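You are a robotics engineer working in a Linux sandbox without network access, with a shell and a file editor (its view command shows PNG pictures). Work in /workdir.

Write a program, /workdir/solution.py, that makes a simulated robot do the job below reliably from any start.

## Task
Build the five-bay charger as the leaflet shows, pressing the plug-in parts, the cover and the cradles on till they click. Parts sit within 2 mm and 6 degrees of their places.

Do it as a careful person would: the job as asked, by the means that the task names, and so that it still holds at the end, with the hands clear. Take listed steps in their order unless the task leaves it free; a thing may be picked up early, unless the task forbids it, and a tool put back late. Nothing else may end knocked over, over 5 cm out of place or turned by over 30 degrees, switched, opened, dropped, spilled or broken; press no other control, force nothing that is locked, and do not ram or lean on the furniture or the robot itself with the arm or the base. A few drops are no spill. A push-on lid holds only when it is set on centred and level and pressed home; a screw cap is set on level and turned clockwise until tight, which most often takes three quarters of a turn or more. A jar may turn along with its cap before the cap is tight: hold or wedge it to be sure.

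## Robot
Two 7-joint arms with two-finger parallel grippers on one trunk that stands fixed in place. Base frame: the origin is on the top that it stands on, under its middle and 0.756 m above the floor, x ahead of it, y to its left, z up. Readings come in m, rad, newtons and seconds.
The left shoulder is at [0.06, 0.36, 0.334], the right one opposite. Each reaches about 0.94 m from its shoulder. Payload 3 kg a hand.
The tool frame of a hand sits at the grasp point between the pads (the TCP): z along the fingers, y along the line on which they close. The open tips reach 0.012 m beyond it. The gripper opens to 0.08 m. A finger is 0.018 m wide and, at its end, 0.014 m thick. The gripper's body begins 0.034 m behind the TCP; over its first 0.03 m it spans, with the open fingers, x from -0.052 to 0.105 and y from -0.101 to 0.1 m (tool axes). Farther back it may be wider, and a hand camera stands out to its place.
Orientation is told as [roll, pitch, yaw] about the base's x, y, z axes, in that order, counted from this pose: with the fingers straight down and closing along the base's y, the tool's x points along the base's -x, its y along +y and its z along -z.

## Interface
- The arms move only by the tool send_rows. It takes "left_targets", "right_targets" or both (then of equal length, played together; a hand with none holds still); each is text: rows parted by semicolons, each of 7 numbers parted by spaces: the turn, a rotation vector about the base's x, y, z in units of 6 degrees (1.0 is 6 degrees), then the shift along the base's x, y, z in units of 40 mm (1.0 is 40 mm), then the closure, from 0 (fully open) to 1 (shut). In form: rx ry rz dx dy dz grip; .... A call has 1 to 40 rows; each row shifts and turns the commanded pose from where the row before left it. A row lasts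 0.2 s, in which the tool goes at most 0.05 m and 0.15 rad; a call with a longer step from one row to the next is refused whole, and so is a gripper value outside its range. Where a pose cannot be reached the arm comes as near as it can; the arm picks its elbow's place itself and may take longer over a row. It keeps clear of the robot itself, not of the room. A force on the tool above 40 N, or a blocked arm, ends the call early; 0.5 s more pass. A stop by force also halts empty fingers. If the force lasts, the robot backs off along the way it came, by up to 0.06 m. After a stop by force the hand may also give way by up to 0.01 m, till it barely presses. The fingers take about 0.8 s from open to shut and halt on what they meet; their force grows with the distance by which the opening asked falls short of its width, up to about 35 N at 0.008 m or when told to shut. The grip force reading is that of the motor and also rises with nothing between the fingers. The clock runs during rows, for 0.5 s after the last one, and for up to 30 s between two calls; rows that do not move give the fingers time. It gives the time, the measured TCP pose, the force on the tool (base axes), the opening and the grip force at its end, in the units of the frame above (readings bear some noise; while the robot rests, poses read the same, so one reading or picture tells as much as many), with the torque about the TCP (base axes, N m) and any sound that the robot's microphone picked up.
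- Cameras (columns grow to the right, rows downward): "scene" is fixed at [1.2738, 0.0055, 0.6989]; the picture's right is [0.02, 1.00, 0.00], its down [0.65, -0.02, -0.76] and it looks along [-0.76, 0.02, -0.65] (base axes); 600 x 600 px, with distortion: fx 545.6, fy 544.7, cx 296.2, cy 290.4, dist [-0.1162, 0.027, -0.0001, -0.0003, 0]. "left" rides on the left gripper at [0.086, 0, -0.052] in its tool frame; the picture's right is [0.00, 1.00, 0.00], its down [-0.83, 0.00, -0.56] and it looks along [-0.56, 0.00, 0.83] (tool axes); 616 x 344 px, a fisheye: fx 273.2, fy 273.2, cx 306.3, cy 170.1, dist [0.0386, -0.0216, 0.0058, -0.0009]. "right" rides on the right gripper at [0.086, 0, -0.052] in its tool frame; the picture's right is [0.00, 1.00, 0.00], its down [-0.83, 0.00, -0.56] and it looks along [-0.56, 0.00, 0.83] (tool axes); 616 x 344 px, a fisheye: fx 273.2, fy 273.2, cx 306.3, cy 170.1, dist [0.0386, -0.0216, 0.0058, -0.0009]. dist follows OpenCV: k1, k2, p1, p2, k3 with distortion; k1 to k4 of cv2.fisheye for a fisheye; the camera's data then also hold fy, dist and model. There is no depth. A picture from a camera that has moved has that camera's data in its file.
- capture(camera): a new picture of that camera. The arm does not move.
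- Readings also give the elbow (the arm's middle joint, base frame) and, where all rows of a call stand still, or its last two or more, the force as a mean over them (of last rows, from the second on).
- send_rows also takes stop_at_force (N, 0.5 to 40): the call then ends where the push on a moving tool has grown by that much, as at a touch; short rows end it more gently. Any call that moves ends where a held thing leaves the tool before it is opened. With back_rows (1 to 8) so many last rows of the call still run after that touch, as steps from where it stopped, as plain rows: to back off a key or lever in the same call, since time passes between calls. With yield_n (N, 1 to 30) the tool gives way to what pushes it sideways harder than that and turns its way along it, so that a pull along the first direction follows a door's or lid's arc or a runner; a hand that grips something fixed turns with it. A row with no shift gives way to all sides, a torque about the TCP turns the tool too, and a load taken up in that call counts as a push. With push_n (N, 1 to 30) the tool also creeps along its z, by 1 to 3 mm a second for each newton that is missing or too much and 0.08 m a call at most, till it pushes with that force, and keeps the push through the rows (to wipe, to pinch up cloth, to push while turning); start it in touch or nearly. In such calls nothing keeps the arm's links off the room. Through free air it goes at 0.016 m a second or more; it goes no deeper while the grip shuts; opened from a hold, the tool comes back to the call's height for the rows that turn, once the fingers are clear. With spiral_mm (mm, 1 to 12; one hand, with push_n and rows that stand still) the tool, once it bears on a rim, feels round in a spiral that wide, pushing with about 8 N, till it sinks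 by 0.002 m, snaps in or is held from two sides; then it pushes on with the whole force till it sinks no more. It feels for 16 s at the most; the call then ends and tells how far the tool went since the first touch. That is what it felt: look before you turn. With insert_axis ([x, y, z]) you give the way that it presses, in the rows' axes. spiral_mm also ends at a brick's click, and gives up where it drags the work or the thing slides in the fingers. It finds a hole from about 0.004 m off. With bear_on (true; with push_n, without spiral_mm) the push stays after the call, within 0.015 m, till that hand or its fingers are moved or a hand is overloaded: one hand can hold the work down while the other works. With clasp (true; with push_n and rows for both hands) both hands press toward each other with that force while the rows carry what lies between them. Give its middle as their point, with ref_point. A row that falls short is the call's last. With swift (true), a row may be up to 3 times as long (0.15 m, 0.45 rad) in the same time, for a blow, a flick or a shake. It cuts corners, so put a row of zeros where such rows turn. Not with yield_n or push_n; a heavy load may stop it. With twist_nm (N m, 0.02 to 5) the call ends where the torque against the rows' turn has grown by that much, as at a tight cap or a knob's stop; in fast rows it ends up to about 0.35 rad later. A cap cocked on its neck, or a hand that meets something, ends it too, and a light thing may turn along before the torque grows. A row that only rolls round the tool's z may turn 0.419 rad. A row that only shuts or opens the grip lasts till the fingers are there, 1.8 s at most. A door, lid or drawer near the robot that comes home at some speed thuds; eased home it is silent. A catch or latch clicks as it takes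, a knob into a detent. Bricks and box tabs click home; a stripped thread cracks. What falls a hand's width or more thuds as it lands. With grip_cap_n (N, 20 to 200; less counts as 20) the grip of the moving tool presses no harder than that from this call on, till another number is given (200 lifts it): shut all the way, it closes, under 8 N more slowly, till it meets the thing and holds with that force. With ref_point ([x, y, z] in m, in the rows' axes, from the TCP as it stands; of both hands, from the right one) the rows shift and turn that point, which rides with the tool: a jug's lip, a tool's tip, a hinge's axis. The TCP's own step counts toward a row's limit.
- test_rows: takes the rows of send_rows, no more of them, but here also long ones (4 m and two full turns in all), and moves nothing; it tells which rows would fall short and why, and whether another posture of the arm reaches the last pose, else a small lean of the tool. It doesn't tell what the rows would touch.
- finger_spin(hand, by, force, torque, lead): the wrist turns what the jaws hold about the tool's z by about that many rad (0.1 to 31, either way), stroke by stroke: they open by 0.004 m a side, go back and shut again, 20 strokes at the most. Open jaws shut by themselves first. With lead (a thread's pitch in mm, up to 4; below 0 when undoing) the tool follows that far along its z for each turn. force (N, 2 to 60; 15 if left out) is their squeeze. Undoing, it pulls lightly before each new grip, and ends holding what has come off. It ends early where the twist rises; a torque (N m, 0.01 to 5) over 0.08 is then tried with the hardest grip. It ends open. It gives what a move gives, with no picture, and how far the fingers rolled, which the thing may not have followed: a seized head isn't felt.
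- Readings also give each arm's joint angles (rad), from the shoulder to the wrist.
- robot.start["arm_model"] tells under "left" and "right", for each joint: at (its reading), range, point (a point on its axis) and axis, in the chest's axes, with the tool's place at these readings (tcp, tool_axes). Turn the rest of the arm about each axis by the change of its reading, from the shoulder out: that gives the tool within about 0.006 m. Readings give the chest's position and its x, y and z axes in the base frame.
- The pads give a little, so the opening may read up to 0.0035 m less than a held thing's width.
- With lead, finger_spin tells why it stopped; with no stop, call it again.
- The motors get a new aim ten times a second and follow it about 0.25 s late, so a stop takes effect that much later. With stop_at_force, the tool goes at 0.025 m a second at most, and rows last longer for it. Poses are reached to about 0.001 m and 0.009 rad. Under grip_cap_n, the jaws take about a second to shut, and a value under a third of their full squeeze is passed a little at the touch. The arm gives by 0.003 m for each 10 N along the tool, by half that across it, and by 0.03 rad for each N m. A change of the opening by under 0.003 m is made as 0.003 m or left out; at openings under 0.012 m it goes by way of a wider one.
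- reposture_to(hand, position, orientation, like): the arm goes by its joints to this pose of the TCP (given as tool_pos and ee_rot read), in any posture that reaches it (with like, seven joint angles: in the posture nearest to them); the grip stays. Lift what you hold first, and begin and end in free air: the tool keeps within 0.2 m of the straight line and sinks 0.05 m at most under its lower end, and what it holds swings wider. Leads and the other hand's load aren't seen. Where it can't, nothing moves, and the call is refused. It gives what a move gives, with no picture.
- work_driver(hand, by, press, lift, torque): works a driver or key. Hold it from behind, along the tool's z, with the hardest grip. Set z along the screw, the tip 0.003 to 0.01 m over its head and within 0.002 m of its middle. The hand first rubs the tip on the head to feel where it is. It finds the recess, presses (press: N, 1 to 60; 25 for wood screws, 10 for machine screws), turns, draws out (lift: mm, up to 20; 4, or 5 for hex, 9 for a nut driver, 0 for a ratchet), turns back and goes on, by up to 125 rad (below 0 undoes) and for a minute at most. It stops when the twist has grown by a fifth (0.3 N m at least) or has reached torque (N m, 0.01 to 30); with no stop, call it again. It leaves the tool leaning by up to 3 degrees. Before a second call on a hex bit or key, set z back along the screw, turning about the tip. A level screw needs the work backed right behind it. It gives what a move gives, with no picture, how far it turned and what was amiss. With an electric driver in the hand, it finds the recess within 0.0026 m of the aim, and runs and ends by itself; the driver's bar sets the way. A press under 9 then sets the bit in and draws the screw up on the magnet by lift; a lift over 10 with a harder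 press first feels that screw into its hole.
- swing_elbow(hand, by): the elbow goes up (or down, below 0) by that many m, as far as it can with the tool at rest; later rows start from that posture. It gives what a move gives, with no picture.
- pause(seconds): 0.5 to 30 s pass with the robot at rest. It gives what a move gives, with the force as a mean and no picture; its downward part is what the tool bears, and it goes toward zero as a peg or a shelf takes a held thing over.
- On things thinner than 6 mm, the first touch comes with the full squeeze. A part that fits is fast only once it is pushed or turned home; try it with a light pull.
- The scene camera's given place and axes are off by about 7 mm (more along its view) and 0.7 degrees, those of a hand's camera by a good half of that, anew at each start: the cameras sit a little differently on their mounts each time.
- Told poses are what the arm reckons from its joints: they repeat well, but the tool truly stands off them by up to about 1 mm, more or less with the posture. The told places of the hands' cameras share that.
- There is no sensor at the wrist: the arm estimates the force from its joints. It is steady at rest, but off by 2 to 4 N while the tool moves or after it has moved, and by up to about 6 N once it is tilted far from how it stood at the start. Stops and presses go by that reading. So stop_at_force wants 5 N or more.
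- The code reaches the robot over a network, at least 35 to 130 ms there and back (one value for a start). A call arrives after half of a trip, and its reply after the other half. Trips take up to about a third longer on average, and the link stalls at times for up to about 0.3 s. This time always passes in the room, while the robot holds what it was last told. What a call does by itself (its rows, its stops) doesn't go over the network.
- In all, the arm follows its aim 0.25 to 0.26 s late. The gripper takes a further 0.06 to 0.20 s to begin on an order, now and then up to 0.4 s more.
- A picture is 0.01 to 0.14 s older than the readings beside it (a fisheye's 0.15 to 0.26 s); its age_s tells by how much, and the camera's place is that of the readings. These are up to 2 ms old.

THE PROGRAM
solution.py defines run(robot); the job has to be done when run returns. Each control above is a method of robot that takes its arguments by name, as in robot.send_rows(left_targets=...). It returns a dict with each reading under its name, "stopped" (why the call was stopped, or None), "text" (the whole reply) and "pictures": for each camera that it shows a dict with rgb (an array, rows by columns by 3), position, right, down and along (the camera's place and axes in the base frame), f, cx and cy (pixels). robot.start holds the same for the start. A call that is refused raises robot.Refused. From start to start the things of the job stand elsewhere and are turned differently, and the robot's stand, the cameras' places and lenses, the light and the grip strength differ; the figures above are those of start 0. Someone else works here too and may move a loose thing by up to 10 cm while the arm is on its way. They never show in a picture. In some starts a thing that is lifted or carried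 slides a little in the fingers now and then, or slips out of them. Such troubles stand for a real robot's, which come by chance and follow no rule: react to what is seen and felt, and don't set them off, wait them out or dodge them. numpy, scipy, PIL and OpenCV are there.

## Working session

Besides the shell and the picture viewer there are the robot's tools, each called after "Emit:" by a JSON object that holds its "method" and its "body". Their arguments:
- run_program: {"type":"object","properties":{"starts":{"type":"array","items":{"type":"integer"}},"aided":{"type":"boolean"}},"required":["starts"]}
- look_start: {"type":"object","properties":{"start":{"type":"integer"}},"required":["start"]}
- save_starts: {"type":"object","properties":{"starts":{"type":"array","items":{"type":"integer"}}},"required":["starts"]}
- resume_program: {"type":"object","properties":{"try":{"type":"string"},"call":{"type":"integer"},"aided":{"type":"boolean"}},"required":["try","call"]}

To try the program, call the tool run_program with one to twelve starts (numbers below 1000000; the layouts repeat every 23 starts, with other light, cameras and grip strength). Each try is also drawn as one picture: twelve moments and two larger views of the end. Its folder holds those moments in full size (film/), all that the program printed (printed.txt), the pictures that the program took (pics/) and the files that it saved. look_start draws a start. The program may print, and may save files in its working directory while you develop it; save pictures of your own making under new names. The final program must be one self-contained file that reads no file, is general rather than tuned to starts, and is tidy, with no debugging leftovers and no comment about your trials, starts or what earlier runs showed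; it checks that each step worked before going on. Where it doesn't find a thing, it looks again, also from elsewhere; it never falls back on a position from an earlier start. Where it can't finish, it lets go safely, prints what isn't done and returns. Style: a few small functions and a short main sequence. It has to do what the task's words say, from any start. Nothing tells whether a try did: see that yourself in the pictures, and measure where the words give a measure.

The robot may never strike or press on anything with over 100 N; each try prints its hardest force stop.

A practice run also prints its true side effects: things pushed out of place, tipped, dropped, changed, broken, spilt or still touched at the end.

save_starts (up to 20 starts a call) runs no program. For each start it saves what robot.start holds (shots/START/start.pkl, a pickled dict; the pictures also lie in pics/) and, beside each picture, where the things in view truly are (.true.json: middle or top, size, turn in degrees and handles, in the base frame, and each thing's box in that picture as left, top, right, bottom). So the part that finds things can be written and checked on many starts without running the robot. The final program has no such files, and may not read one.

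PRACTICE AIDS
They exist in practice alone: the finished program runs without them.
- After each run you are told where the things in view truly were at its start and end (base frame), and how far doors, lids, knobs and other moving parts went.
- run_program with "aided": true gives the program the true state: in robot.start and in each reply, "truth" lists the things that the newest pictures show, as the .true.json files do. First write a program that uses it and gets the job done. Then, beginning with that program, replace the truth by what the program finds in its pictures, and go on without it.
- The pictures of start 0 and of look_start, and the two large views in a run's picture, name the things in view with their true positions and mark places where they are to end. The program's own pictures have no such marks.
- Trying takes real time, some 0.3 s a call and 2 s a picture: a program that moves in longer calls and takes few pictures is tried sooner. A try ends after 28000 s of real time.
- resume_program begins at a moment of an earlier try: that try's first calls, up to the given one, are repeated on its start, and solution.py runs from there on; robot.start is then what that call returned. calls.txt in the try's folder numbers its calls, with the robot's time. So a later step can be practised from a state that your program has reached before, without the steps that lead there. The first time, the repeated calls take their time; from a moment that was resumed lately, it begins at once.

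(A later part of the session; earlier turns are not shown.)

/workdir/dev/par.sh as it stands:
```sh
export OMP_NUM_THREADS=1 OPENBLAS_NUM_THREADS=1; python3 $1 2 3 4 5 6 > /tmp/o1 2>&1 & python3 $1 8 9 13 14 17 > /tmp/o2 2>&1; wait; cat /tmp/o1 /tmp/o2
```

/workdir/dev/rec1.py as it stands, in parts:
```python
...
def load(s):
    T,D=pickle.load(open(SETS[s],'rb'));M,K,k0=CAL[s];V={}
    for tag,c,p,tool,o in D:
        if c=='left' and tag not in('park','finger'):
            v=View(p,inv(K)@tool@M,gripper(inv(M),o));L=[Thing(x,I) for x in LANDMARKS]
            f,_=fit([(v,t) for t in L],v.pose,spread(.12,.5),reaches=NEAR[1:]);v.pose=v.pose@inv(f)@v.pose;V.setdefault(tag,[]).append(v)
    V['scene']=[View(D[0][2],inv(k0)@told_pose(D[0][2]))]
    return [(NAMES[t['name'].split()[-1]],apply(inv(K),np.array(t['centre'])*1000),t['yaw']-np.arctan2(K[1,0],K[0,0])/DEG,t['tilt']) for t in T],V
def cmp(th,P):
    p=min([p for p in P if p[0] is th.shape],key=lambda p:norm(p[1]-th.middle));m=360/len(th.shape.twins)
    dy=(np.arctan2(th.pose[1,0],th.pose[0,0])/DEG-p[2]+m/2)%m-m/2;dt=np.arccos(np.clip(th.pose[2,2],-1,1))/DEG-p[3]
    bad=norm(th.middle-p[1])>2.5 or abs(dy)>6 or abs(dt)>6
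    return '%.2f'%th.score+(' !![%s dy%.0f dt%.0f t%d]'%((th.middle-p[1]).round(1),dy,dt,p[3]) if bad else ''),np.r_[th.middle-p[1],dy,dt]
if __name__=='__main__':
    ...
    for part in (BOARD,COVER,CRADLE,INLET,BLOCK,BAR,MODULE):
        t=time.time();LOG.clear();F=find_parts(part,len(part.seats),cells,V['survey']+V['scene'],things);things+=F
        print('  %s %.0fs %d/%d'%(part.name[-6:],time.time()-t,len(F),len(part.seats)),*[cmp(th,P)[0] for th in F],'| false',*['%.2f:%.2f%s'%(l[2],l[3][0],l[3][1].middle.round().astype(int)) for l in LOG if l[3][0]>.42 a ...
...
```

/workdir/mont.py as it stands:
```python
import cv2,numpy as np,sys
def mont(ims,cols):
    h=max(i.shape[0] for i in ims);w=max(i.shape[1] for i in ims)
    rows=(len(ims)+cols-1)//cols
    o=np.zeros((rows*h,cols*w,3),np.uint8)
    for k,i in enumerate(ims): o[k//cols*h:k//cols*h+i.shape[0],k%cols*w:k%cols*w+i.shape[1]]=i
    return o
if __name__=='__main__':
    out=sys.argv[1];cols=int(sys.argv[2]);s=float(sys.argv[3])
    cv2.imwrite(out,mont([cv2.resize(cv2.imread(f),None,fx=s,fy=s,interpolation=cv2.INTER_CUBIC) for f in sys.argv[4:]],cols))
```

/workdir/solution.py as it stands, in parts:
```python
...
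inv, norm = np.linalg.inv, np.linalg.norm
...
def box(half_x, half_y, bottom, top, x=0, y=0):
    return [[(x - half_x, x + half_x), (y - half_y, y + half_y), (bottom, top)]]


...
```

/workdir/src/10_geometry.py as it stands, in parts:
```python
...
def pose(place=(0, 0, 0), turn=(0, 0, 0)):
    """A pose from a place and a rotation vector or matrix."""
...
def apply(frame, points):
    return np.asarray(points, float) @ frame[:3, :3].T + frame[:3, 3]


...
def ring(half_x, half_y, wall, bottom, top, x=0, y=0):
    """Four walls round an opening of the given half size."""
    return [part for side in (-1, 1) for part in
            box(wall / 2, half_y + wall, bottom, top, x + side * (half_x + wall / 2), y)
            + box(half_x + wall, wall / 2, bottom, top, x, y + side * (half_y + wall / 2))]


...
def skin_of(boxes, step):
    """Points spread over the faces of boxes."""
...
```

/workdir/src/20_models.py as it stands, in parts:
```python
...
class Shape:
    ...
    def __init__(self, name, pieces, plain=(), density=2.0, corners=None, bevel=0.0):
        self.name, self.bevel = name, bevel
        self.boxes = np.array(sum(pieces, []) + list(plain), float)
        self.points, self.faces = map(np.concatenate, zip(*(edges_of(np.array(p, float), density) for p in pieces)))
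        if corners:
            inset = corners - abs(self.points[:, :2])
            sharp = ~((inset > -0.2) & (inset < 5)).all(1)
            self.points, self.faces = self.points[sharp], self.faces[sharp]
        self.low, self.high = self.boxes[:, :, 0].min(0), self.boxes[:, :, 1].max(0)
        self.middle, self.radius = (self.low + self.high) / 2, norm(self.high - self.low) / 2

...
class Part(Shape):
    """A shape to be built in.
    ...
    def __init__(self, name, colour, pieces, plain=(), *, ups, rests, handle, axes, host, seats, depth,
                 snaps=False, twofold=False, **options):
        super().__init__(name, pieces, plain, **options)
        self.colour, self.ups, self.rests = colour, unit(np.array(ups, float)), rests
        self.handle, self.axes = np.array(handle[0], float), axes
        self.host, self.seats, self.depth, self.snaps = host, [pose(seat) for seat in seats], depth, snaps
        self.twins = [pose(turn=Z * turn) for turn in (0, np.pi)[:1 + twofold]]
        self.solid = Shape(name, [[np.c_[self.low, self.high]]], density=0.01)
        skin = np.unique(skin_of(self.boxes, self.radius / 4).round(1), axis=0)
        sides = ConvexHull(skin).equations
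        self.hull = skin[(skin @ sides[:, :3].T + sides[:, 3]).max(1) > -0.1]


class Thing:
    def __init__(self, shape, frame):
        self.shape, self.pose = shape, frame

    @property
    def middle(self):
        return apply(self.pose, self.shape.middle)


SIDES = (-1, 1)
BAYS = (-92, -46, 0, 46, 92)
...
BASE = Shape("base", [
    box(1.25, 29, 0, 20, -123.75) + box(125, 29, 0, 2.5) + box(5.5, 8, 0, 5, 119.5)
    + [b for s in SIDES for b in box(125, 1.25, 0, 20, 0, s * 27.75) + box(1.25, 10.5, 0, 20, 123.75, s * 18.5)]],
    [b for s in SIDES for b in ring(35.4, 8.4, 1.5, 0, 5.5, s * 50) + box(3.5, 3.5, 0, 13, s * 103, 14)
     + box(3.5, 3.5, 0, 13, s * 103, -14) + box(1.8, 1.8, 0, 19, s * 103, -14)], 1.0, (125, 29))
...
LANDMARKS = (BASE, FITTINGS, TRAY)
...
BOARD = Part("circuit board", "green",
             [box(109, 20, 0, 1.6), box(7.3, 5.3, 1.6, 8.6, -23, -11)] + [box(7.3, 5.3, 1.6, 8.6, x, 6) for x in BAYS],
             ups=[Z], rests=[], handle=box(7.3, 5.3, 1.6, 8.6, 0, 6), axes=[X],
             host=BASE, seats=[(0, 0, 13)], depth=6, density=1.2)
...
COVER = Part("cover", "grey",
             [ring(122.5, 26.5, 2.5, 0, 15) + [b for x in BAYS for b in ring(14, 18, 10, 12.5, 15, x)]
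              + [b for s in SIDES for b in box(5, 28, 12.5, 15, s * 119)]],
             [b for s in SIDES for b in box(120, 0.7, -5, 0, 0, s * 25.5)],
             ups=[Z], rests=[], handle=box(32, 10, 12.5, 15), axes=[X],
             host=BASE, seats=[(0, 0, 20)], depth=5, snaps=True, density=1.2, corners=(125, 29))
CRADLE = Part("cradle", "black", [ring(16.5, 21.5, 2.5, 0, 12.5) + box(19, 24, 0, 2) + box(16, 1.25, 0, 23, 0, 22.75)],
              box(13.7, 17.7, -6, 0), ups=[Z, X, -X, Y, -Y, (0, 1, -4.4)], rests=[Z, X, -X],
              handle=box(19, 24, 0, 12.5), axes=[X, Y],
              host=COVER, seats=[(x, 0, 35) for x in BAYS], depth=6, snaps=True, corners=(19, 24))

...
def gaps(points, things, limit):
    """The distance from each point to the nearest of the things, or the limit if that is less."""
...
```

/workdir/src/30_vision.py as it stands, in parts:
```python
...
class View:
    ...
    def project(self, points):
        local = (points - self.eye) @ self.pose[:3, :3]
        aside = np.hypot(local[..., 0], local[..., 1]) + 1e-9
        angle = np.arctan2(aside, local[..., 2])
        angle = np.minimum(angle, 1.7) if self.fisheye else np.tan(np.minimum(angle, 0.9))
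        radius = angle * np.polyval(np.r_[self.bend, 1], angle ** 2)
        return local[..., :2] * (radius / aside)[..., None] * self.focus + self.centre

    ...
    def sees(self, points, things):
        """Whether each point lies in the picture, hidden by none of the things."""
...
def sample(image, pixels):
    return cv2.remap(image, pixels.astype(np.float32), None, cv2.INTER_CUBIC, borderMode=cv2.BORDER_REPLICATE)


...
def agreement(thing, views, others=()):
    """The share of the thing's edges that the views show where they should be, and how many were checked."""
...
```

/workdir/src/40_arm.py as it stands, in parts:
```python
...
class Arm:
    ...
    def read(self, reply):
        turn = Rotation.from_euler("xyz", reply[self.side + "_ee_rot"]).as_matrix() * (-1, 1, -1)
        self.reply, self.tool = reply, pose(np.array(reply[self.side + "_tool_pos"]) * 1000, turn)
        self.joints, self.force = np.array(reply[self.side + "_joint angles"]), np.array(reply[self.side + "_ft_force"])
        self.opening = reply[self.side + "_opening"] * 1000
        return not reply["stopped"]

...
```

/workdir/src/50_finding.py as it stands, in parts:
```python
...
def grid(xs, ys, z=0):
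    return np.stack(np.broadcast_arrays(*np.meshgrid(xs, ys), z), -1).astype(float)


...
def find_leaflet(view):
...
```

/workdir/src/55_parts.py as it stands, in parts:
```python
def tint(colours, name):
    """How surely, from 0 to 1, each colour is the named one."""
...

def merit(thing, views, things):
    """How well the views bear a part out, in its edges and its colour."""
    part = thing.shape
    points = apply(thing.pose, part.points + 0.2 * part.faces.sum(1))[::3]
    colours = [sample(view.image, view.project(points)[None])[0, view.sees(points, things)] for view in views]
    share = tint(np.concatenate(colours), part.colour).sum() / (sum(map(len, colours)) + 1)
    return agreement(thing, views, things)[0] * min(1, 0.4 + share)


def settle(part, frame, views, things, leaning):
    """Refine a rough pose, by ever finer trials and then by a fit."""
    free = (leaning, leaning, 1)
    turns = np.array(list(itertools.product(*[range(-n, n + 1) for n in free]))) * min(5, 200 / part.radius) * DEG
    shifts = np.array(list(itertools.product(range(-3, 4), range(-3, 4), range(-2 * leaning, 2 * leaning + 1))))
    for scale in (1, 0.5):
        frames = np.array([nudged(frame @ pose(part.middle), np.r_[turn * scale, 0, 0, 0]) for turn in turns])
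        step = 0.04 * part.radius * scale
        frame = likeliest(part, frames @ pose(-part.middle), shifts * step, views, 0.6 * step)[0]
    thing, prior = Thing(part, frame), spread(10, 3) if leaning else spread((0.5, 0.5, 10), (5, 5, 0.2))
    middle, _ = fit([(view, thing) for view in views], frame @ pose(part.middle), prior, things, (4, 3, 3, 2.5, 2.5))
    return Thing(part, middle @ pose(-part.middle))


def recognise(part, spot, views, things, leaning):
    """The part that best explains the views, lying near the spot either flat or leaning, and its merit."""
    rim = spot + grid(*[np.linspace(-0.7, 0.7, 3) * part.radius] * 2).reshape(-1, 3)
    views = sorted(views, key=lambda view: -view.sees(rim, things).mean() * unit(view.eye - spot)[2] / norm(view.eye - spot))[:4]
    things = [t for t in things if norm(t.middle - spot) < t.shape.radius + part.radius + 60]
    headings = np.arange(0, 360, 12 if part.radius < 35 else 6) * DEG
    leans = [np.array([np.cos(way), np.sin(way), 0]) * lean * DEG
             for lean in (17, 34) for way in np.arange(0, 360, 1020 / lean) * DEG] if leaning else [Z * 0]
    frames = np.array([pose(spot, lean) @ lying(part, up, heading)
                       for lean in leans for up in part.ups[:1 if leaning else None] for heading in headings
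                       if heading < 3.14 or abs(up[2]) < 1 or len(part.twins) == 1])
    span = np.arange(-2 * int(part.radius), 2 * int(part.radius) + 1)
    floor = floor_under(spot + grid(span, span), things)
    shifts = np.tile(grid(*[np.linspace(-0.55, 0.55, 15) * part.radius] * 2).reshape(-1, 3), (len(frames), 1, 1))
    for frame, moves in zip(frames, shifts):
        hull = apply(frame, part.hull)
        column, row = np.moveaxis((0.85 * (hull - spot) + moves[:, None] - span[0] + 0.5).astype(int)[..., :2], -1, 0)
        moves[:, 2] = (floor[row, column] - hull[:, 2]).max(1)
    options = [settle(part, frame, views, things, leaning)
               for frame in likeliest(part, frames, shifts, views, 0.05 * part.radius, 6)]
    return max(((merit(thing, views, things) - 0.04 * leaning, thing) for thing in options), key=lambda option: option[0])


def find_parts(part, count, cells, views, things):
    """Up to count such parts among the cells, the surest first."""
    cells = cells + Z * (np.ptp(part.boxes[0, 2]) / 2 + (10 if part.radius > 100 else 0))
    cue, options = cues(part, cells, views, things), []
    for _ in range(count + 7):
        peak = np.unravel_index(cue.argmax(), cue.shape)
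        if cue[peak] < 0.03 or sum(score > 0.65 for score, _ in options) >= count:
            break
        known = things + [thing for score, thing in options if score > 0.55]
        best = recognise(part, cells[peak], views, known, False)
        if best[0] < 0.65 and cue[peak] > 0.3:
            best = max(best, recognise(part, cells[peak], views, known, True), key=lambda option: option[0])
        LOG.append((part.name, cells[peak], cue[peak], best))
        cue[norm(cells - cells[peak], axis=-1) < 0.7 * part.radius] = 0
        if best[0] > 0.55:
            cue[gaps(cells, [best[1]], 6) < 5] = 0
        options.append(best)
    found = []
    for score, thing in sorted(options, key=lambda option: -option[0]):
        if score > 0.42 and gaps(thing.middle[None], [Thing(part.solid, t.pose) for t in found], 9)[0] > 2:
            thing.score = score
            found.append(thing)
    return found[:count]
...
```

View /workdir/v/a.png

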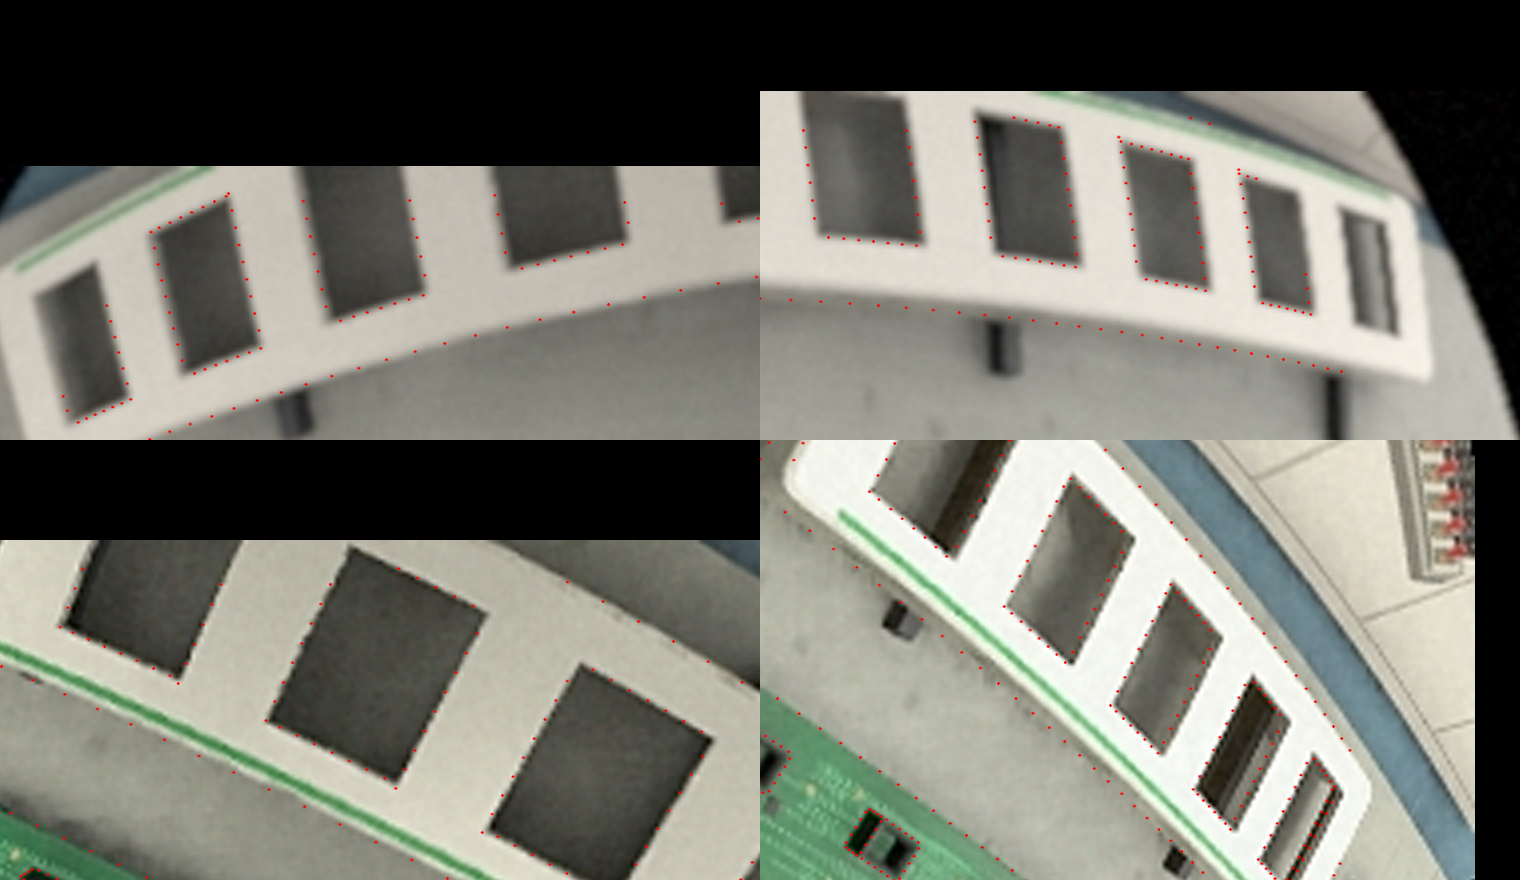

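```bash
cd /workdir && python3 - <<'E'
exec(open('dev/dv.py').read())
S=pickle.load(open('runs/005_start19/shots.pkl','rb'))
print([(i,s[0]) for i,s in enumerate(S)])
ims=[cv2.resize(s[2]['pictures'][s[1]]['rgb'][...,::-1],None,fx=1.3,fy=1.3) for s in S if 'cov' in str(s[0])][:6]
while len(ims)%2: ims.append(ims[0]*0)
cv2.imwrite('v/a.png',np.vstack([np.hstack(ims[i:i+2]) for i in range(0,len(ims),2)]))
E
```

```text
[(0, 'top -110 84'), (1, 'top -55 84'), (2, 'top 0 84'), (3, 'top 55 84'), (4, 'top 110 84'), (5, 'top 110 0'), (6, 'top 55 0'), (7, 'top 0 0'), (8, 'top -55 0'), (9, 'top -110 0'), (10, 'top -110 -90'), (11, 'top -55 -90'), (12, 'top 0 -90'), (13, 'top 55 -90'), (14, 'top 110 -90'), (15, 'front 110'), (16, 'front 0'), (17, 'front -110'), (18, 'lowfront -110'), (19, 'lowfront 0'), (20, 'lowfront 110'), (21, 'inend'), (22, 'outend-'), (23, 'outend-b'), (24, 'back -110'), (25, 'back 0'), (26, 'back 110'), (27, 'outend'), (28, 'outend'), (29, 'outendb'), (30, 'inend-'), (31, 'power inlet'), (32, 'power inlet'), (33, 'power inlet'), (34, 'power inlet'), (35, 'power inlet'), (36, 'power inlet'), (37, 'charger cradle'), (38, 'charger cradle'), (39, 'charger cradle'), (40, 'charger cradle'), (41, 'charger cradle'), (42, 'charger cradle'), (43, 'contact block'), (44, 'contact block'), (45, 'contact block'), (46, 'contact block'), (47, 'contact block'), (48, 'contact block'), (49, 'controller module'), (50, 'controller module'), (51, 'controller module'), (52, 'controller module'), (53, 'controller module'), (54, 'controller module'), (55, 'wide'), (56, 'wide'), (57, 'wide')]Traceback (most recent call last):
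  File "<stdin>", line 6, in <module>
    return _nx.concatenate(arrs, 0, dtype=dtype, casting=casting)
           ~~~~~~~~~~~~~~~^^^^^^^^^^^^^^^^^^^^^^^^^^^^^^^^^^^^^^^
ValueError: need at least one array to concatenate
```

View /workdir/v/a.png

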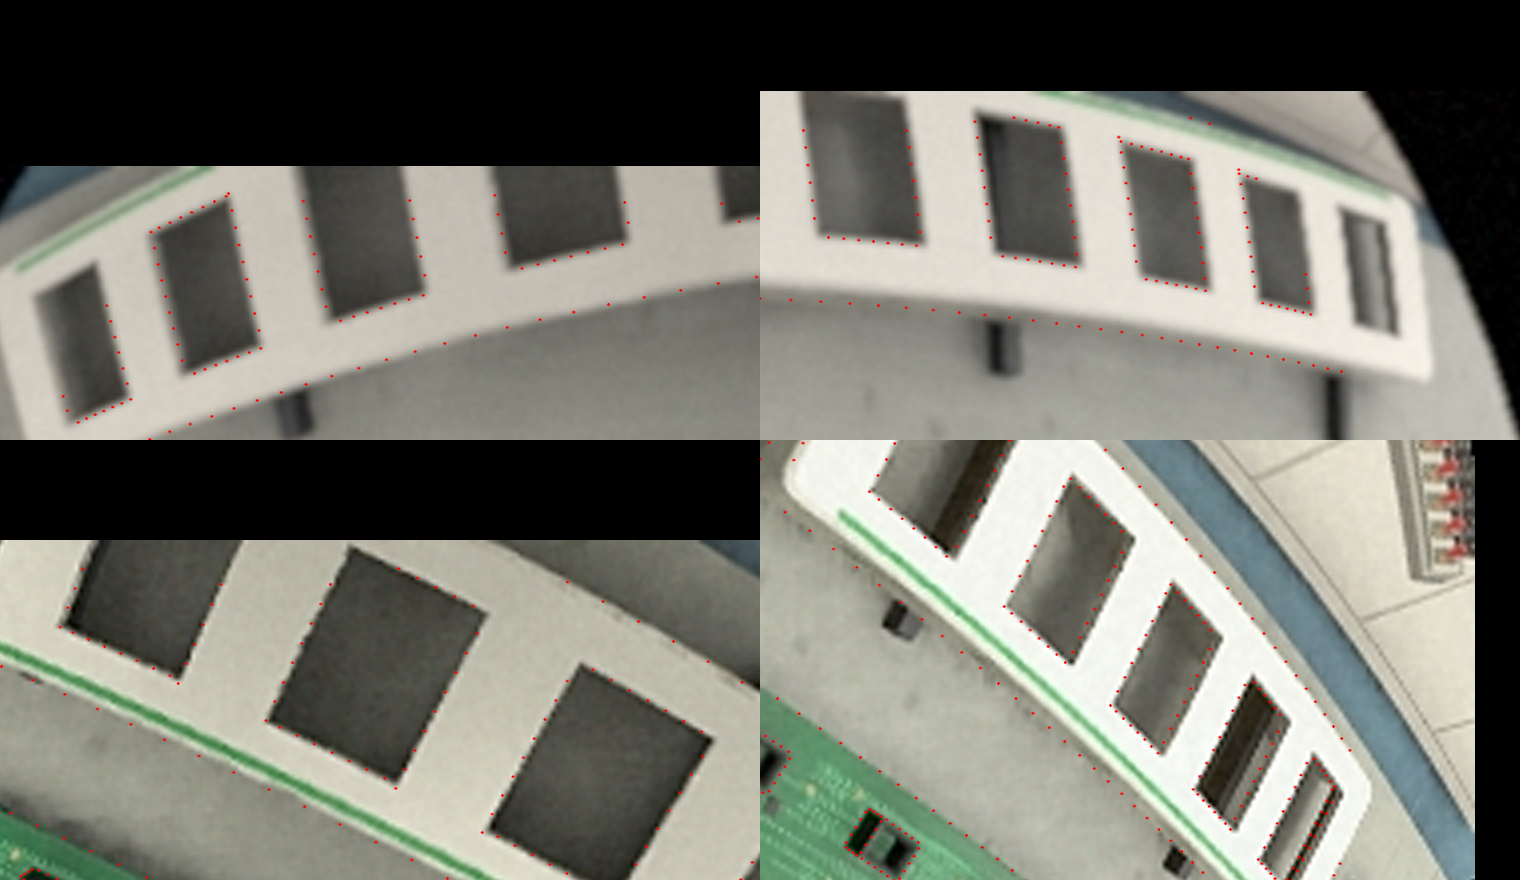

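```bash
cd /workdir && python3 - <<'E'
exec(open('dev/dv.py').read())
S=pickle.load(open('runs/005_start19/shots.pkl','rb'))
ims=[cv2.resize((255*(S[i][2]['pictures']['left']['rgb'][:200,100:520,::-1]/255)**.7).astype(np.uint8),None,fx=1.8,fy=1.8,interpolation=cv2.INTER_CUBIC) for i in (18,19,20,23)]
cv2.imwrite('v/a.png',np.vstack([np.hstack(ims[i:i+2]) for i in range(0,len(ims),2)]))
E
```

```text
(no output)
```

View /workdir/v/a.png

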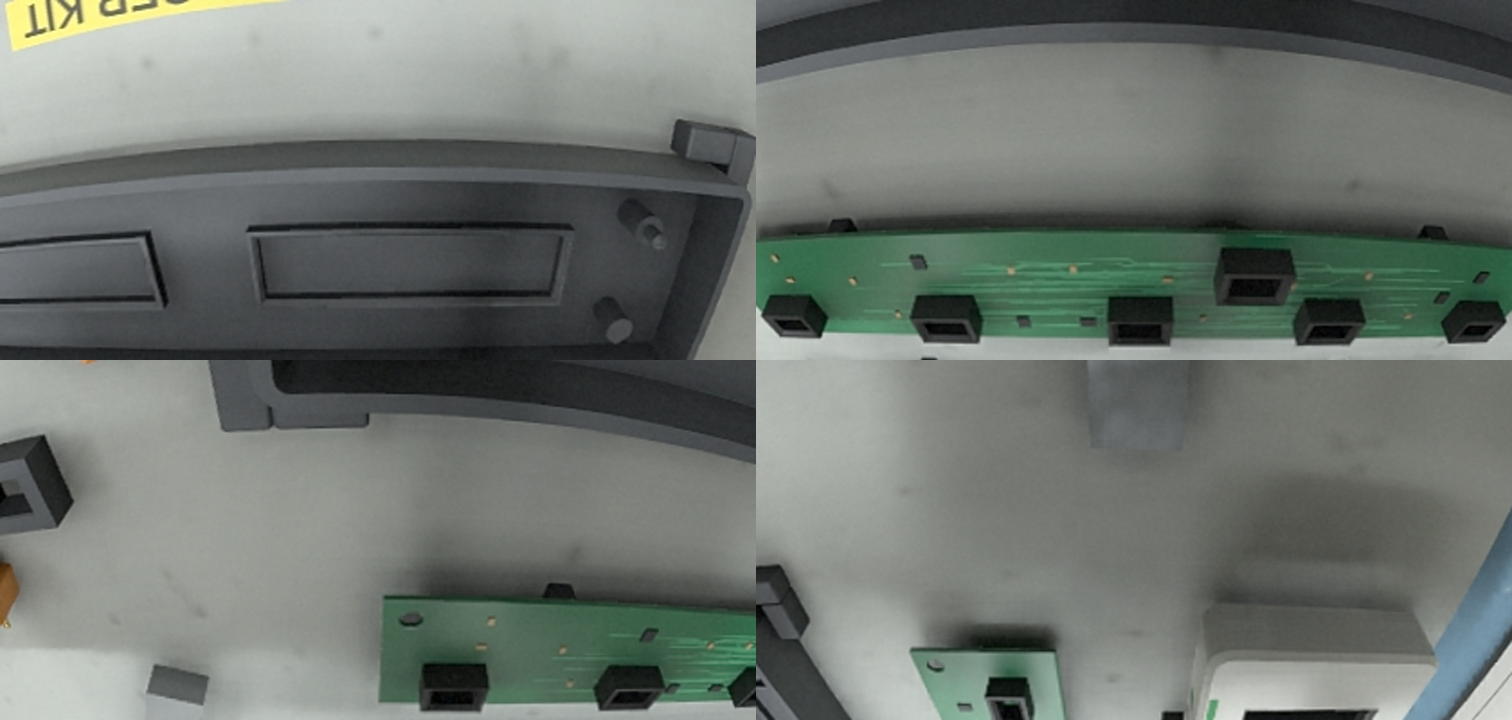

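```bash
cd /workdir && python3 - <<'E'
p='src/20_models.py';s=open(p).read()
s=s.replace('''[ring(122.5, 26.5, 2.5, 0, 15) + [b for x in BAYS for b in ring(14, 18, 10, 12.5, 15, x)]
              + [b for s in SIDES for b in box(5, 28, 12.5, 15, s * 119)]],
             [b for s in SIDES for b in box(120, 0.7, -5, 0, 0, s * 25.5)],
             ups=[Z], rests=[], handle=box(32, 10, 12.5, 15), axes=[X],
             host=BASE, seats=[(0, 0, 20)], depth=5,''','''[ring(122.5, 26.5, 2.5, 0, 16) + [b for x in BAYS for b in ring(14, 18, 10, 14, 16, x)]
              + [b for s in SIDES for b in box(5, 28, 14, 16, s * 119)]],
             [b for s in SIDES for b in box(120, 0.7, -4, 0, 0, s * 25.5)],
             ups=[Z], rests=[], handle=box(32, 10, 14, 16), axes=[X],
             host=BASE, seats=[(0, 0, 20)], depth=4,''').replace("(x, 0, 35) for x","(x, 0, 36) for x")
s=s.replace('CRADLE = Part(','STRIPE = np.linspace((-105, -25.3, 16), (105, -25.3, 16))  # the green line along the front of the cover\nCRADLE = Part(')
s=s.replace("skin_of(self.boxes, self.radius / 4)","skin_of(self.boxes, min(6, self.radius / 4))")
open(p,'w').write(s)
p='src/55_parts.py';s=open(p).read()
a=s.index('def merit(');b=s.index('def settle(')
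s=s[:a]+'''def share(colour, points, views, things):
    """How much of what the views show at the points is of that colour."""
    colours = [sample(view.image, view.project(points)[None])[0, view.sees(points, things)] for view in views]
    return tint(np.concatenate(colours), colour).sum() / (sum(map(len, colours)) + 1)


def merit(thing, views, things):
    """How well the views bear a part out, in its edges and its colour."""
    part, things = thing.shape, [other for other in things if other is not thing]
    inside = apply(thing.pose, part.points + 0.2 * part.faces.sum(1))[::3]
    score = agreement(thing, views, things)[0] * min(1, 0.4 + share(part.colour, inside, views, things))
    if part is COVER:
        score *= min(1, 0.7 + share("green", apply(thing.pose, STRIPE), views, things))
    return score


'''+s[b:]
s=s.replace("options = [settle(part, frame, views, things, leaning)\n","options = [settle(part, frame, views, things, leaning or part.radius > 100)\n")
s=s.replace('''    return max(((merit(thing, views, things) - 0.04 * leaning, thing) for thing in options), key=lambda option: option[0])
''','''    for thing in options:
        thing.merit = merit(thing, views, things) - 0.04 * leaning - 0.05 * (thing.pose[2, 2] < -0.5)
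    return max(options, key=lambda thing: thing.merit)
''').replace('either flat or leaning, and its merit."""','either flat or leaning."""')
a=s.index('        if cue[peak] < 0.03 or')
s=s[:a]+'''        if cue[peak] < 0.03 or sum(thing.merit > 0.65 for thing in options) >= count:
            break
        known = things + [thing for thing in options if thing.merit > 0.55]
        best = recognise(part, cells[peak], views, known, False)
        if best.merit < 0.65 and cue[peak] > 0.3:
            best = max(best, recognise(part, cells[peak], views, known, True), key=lambda thing: thing.merit)
        cue[norm(cells - cells[peak], axis=-1) < 0.7 * part.radius] = 0
        if best.merit > 0.55:
            cue[gaps(cells, [best], 6) < 5] = 0
        options.append(best)
    found = []
    for thing in sorted(options, key=lambda thing: -thing.merit):
        if thing.merit > 0.42 and gaps(thing.middle[None], [Thing(part.solid, t.pose) for t in found], 9)[0] > 2:
            found.append(thing)
    return found[:count]
'''
open(p,'w').write(s)
p='src/20_models.py';s=open(p).read()
s=s.replace('''class Thing:
    def __init__(self, shape, frame):
        self.shape, self.pose = shape, frame
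''','''class Thing:
    """A shape in a pose, and how sure the pictures are of it."""

    def __init__(self, shape, frame):
        self.shape, self.pose, self.merit = shape, frame, 1.0
''')
open(p,'w').write(s)
E
sed -i 's/th\.score/th.merit/g; s/LOG.clear();//; s/,.| false.,\*\[.*\]\[:3\],end/,end/' dev/rec1.py
cat > /tmp/t.py <<'E'
__name__='x';exec(open('/workdir/dev/rec1.py').read())
for s in map(int,sys.argv[1:]):
    P,V=load(s);things=[Thing(x,I) for x in LANDMARKS];cells=grid(np.arange(-440,440,2),np.arange(-180,260,2))
    for part in (BOARD,COVER):
        t=time.time();F=find_parts(part,1,cells,V['survey']+V['scene'],things);things+=F
        print(s,'%.0fs'%(time.time()-t),cmp(F[0],P),end='')
    print(['%.2f'%share('green',apply(F[0].pose,STRIPE+Y*d),V['survey'],[]) for d in (-2,-1,0,1,2)],'leaf %.2f'%find_leaflet(V['scene'][0])[0],find_leaflet(V['scene'][0])[1].pose[:3,3].round())
E
bash dev/par.sh /tmp/t.py
```

```text
Traceback (most recent call last):
  File "/tmp/t.py", line 5, in <module>
    t=time.time();F=find_parts(part,1,cells,V['survey']+V['scene'],things);things+=F
                    ~~~~~~~~~~^^^^^^^^^^^^^^^^^^^^^^^^^^^^^^^^^^^^^^^^^^^^
  File "/workdir/src/55_parts.py", line 111, in find_parts
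    best = recognise(part, cells[peak], views, known, False)
  File "/workdir/src/55_parts.py", line 95, in recognise
    options = [settle(part, frame, views, things, leaning or part.radius > 100)
               ~~~~~~^^^^^^^^^^^^^^^^^^^^^^^^^^^^^^^^^^^^^^^^^^^^^^^^^^^^^^^^^^
  File "/workdir/src/55_parts.py", line 66, in settle
    turns = np.array(list(itertools.product(*[range(-n, n + 1) for n in free]))) * min(5, 200 / part.radius) * DEG
                                                    ^^
TypeError: The numpy boolean negative, the `-` operator, is not supported, use the `~` operator or the logical_not function instead.
Traceback (most recent call last):
  File "/tmp/t.py", line 5, in <module>
    t=time.time();F=find_parts(part,1,cells,V['survey']+V['scene'],things);things+=F
                    ~~~~~~~~~~^^^^^^^^^^^^^^^^^^^^^^^^^^^^^^^^^^^^^^^^^^^^
  File "/workdir/src/55_parts.py", line 111, in find_parts
    best = recognise(part, cells[peak], views, known, False)
  File "/workdir/src/55_parts.py", line 95, in recognise
    options = [settle(part, frame, views, things, leaning or part.radius > 100)
               ~~~~~~^^^^^^^^^^^^^^^^^^^^^^^^^^^^^^^^^^^^^^^^^^^^^^^^^^^^^^^^^^
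  File "/workdir/src/55_parts.py", line 66, in settle
    turns = np.array(list(itertools.product(*[range(-n, n + 1) for n in free]))) * min(5, 200 / part.radius) * DEG
                                                    ^^
TypeError: The numpy boolean negative, the `-` operator, is not supported, use the `~` operator or the logical_not function instead.
```

```bash
cd /workdir && sed -i 's|self.middle, self.radius = (self.low + self.high) / 2, norm(self.high - self.low) / 2|self.middle, self.radius = (self.low + self.high) / 2, float(norm(self.high - self.low)) / 2|' src/20_models.py && bash dev/par.sh /tmp/t.py
```

```text
2 2s ('0.74', array([0.42, 0.18, 0.45, 0.19, 0.74]))2 2s ('0.69 !![[-45.6  -2.3   1. ] dy-0 dt1 t0]', array([-45.59,  -2.32,   1.02,  -0.31,   1.02]))['0.31', '0.60', '0.54', '0.11', '0.00'] leaf 0.83 [-26. 245. -10.]
3 2s ('0.86', array([ 0.53, -0.32,  0.37, -0.34,  0.09]))3 3s ('0.70', array([ 0.41, -0.03,  1.75, -0.37,  0.38]))['0.83', '0.94', '0.91', '0.52', '0.09'] leaf 0.91 [ 62. 251.  -9.]
4 5s ('0.80', array([-0.24, -0.73,  0.27, -0.1 ,  0.32]))4 2s ('0.76', array([ 0.6 , -0.03,  1.5 , -0.1 ,  0.23]))['0.44', '0.91', '0.90', '0.12', '0.00'] leaf 0.91 [ 24. 257.  -9.]
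5 2s ('0.76', array([-0.24, -0.83,  0.75,  0.15,  0.29]))5 2s ('0.72', array([-0.09, -0.8 ,  0.98,  0.23,  0.36]))['0.46', '0.88', '0.71', '0.03', '0.00'] leaf 0.90 [  4. 264.  -9.]
6 2s ('0.83', array([-0.39,  0.16, -0.67, -0.31,  0.16]))6 2s ('0.65 !![[-46.4  -0.3   0.5] dy-0 dt1 t0]', array([-46.35,  -0.32,   0.47,  -0.25,   0.52]))['0.65', '0.77', '0.77', '0.27', '0.00'] leaf 0.92 [ -0. 259.  -9.]
8 2s ('0.75', array([-0.05, -0.07,  0.18, -0.11,  0.35]))8 2s ('0.66 !![[-46.1  -0.6   1.1] dy-0 dt1 t0]', array([-46.08,  -0.62,   1.1 ,  -0.09,   1.14]))['0.67', '0.79', '0.78', '0.25', '0.04'] leaf 0.80 [ 23. 262. -10.]
9 2s ('0.77', array([-0.24, -0.02,  0.01,  0.37,  0.21]))9 2s ('0.70', array([0.46, 0.48, 1.47, 0.36, 0.78]))['0.68', '0.85', '0.79', '0.34', '0.03'] leaf 0.87 [-39. 252.  -9.]
13 2s ('0.79', array([-0.02, -1.24,  0.95, -0.45,  0.08]))13 2s ('0.71', array([-0.7 , -0.72,  1.4 , -0.32,  1.08]))['0.65', '0.91', '0.85', '0.34', '0.01'] leaf 0.90 [ -1. 261. -10.]
14 2s ('0.83', array([ 0.29, -0.49,  1.04,  0.07,  0.21]))14 2s ('0.77', array([ 0.1 , -0.98,  1.27,  0.12,  0.75]))['0.56', '0.83', '0.66', '0.06', '0.00'] leaf 0.89 [-14. 256.  -9.]
17 2s ('0.77', array([-0.11,  0.33,  0.52, -0.02,  0.31]))17 2s ('0.65', array([ 0.45, -0.23,  2.18,  0.08,  0.18]))['0.57', '0.79', '0.70', '0.24', '0.00'] leaf 0.90 [-33. 249.  -9.]
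```

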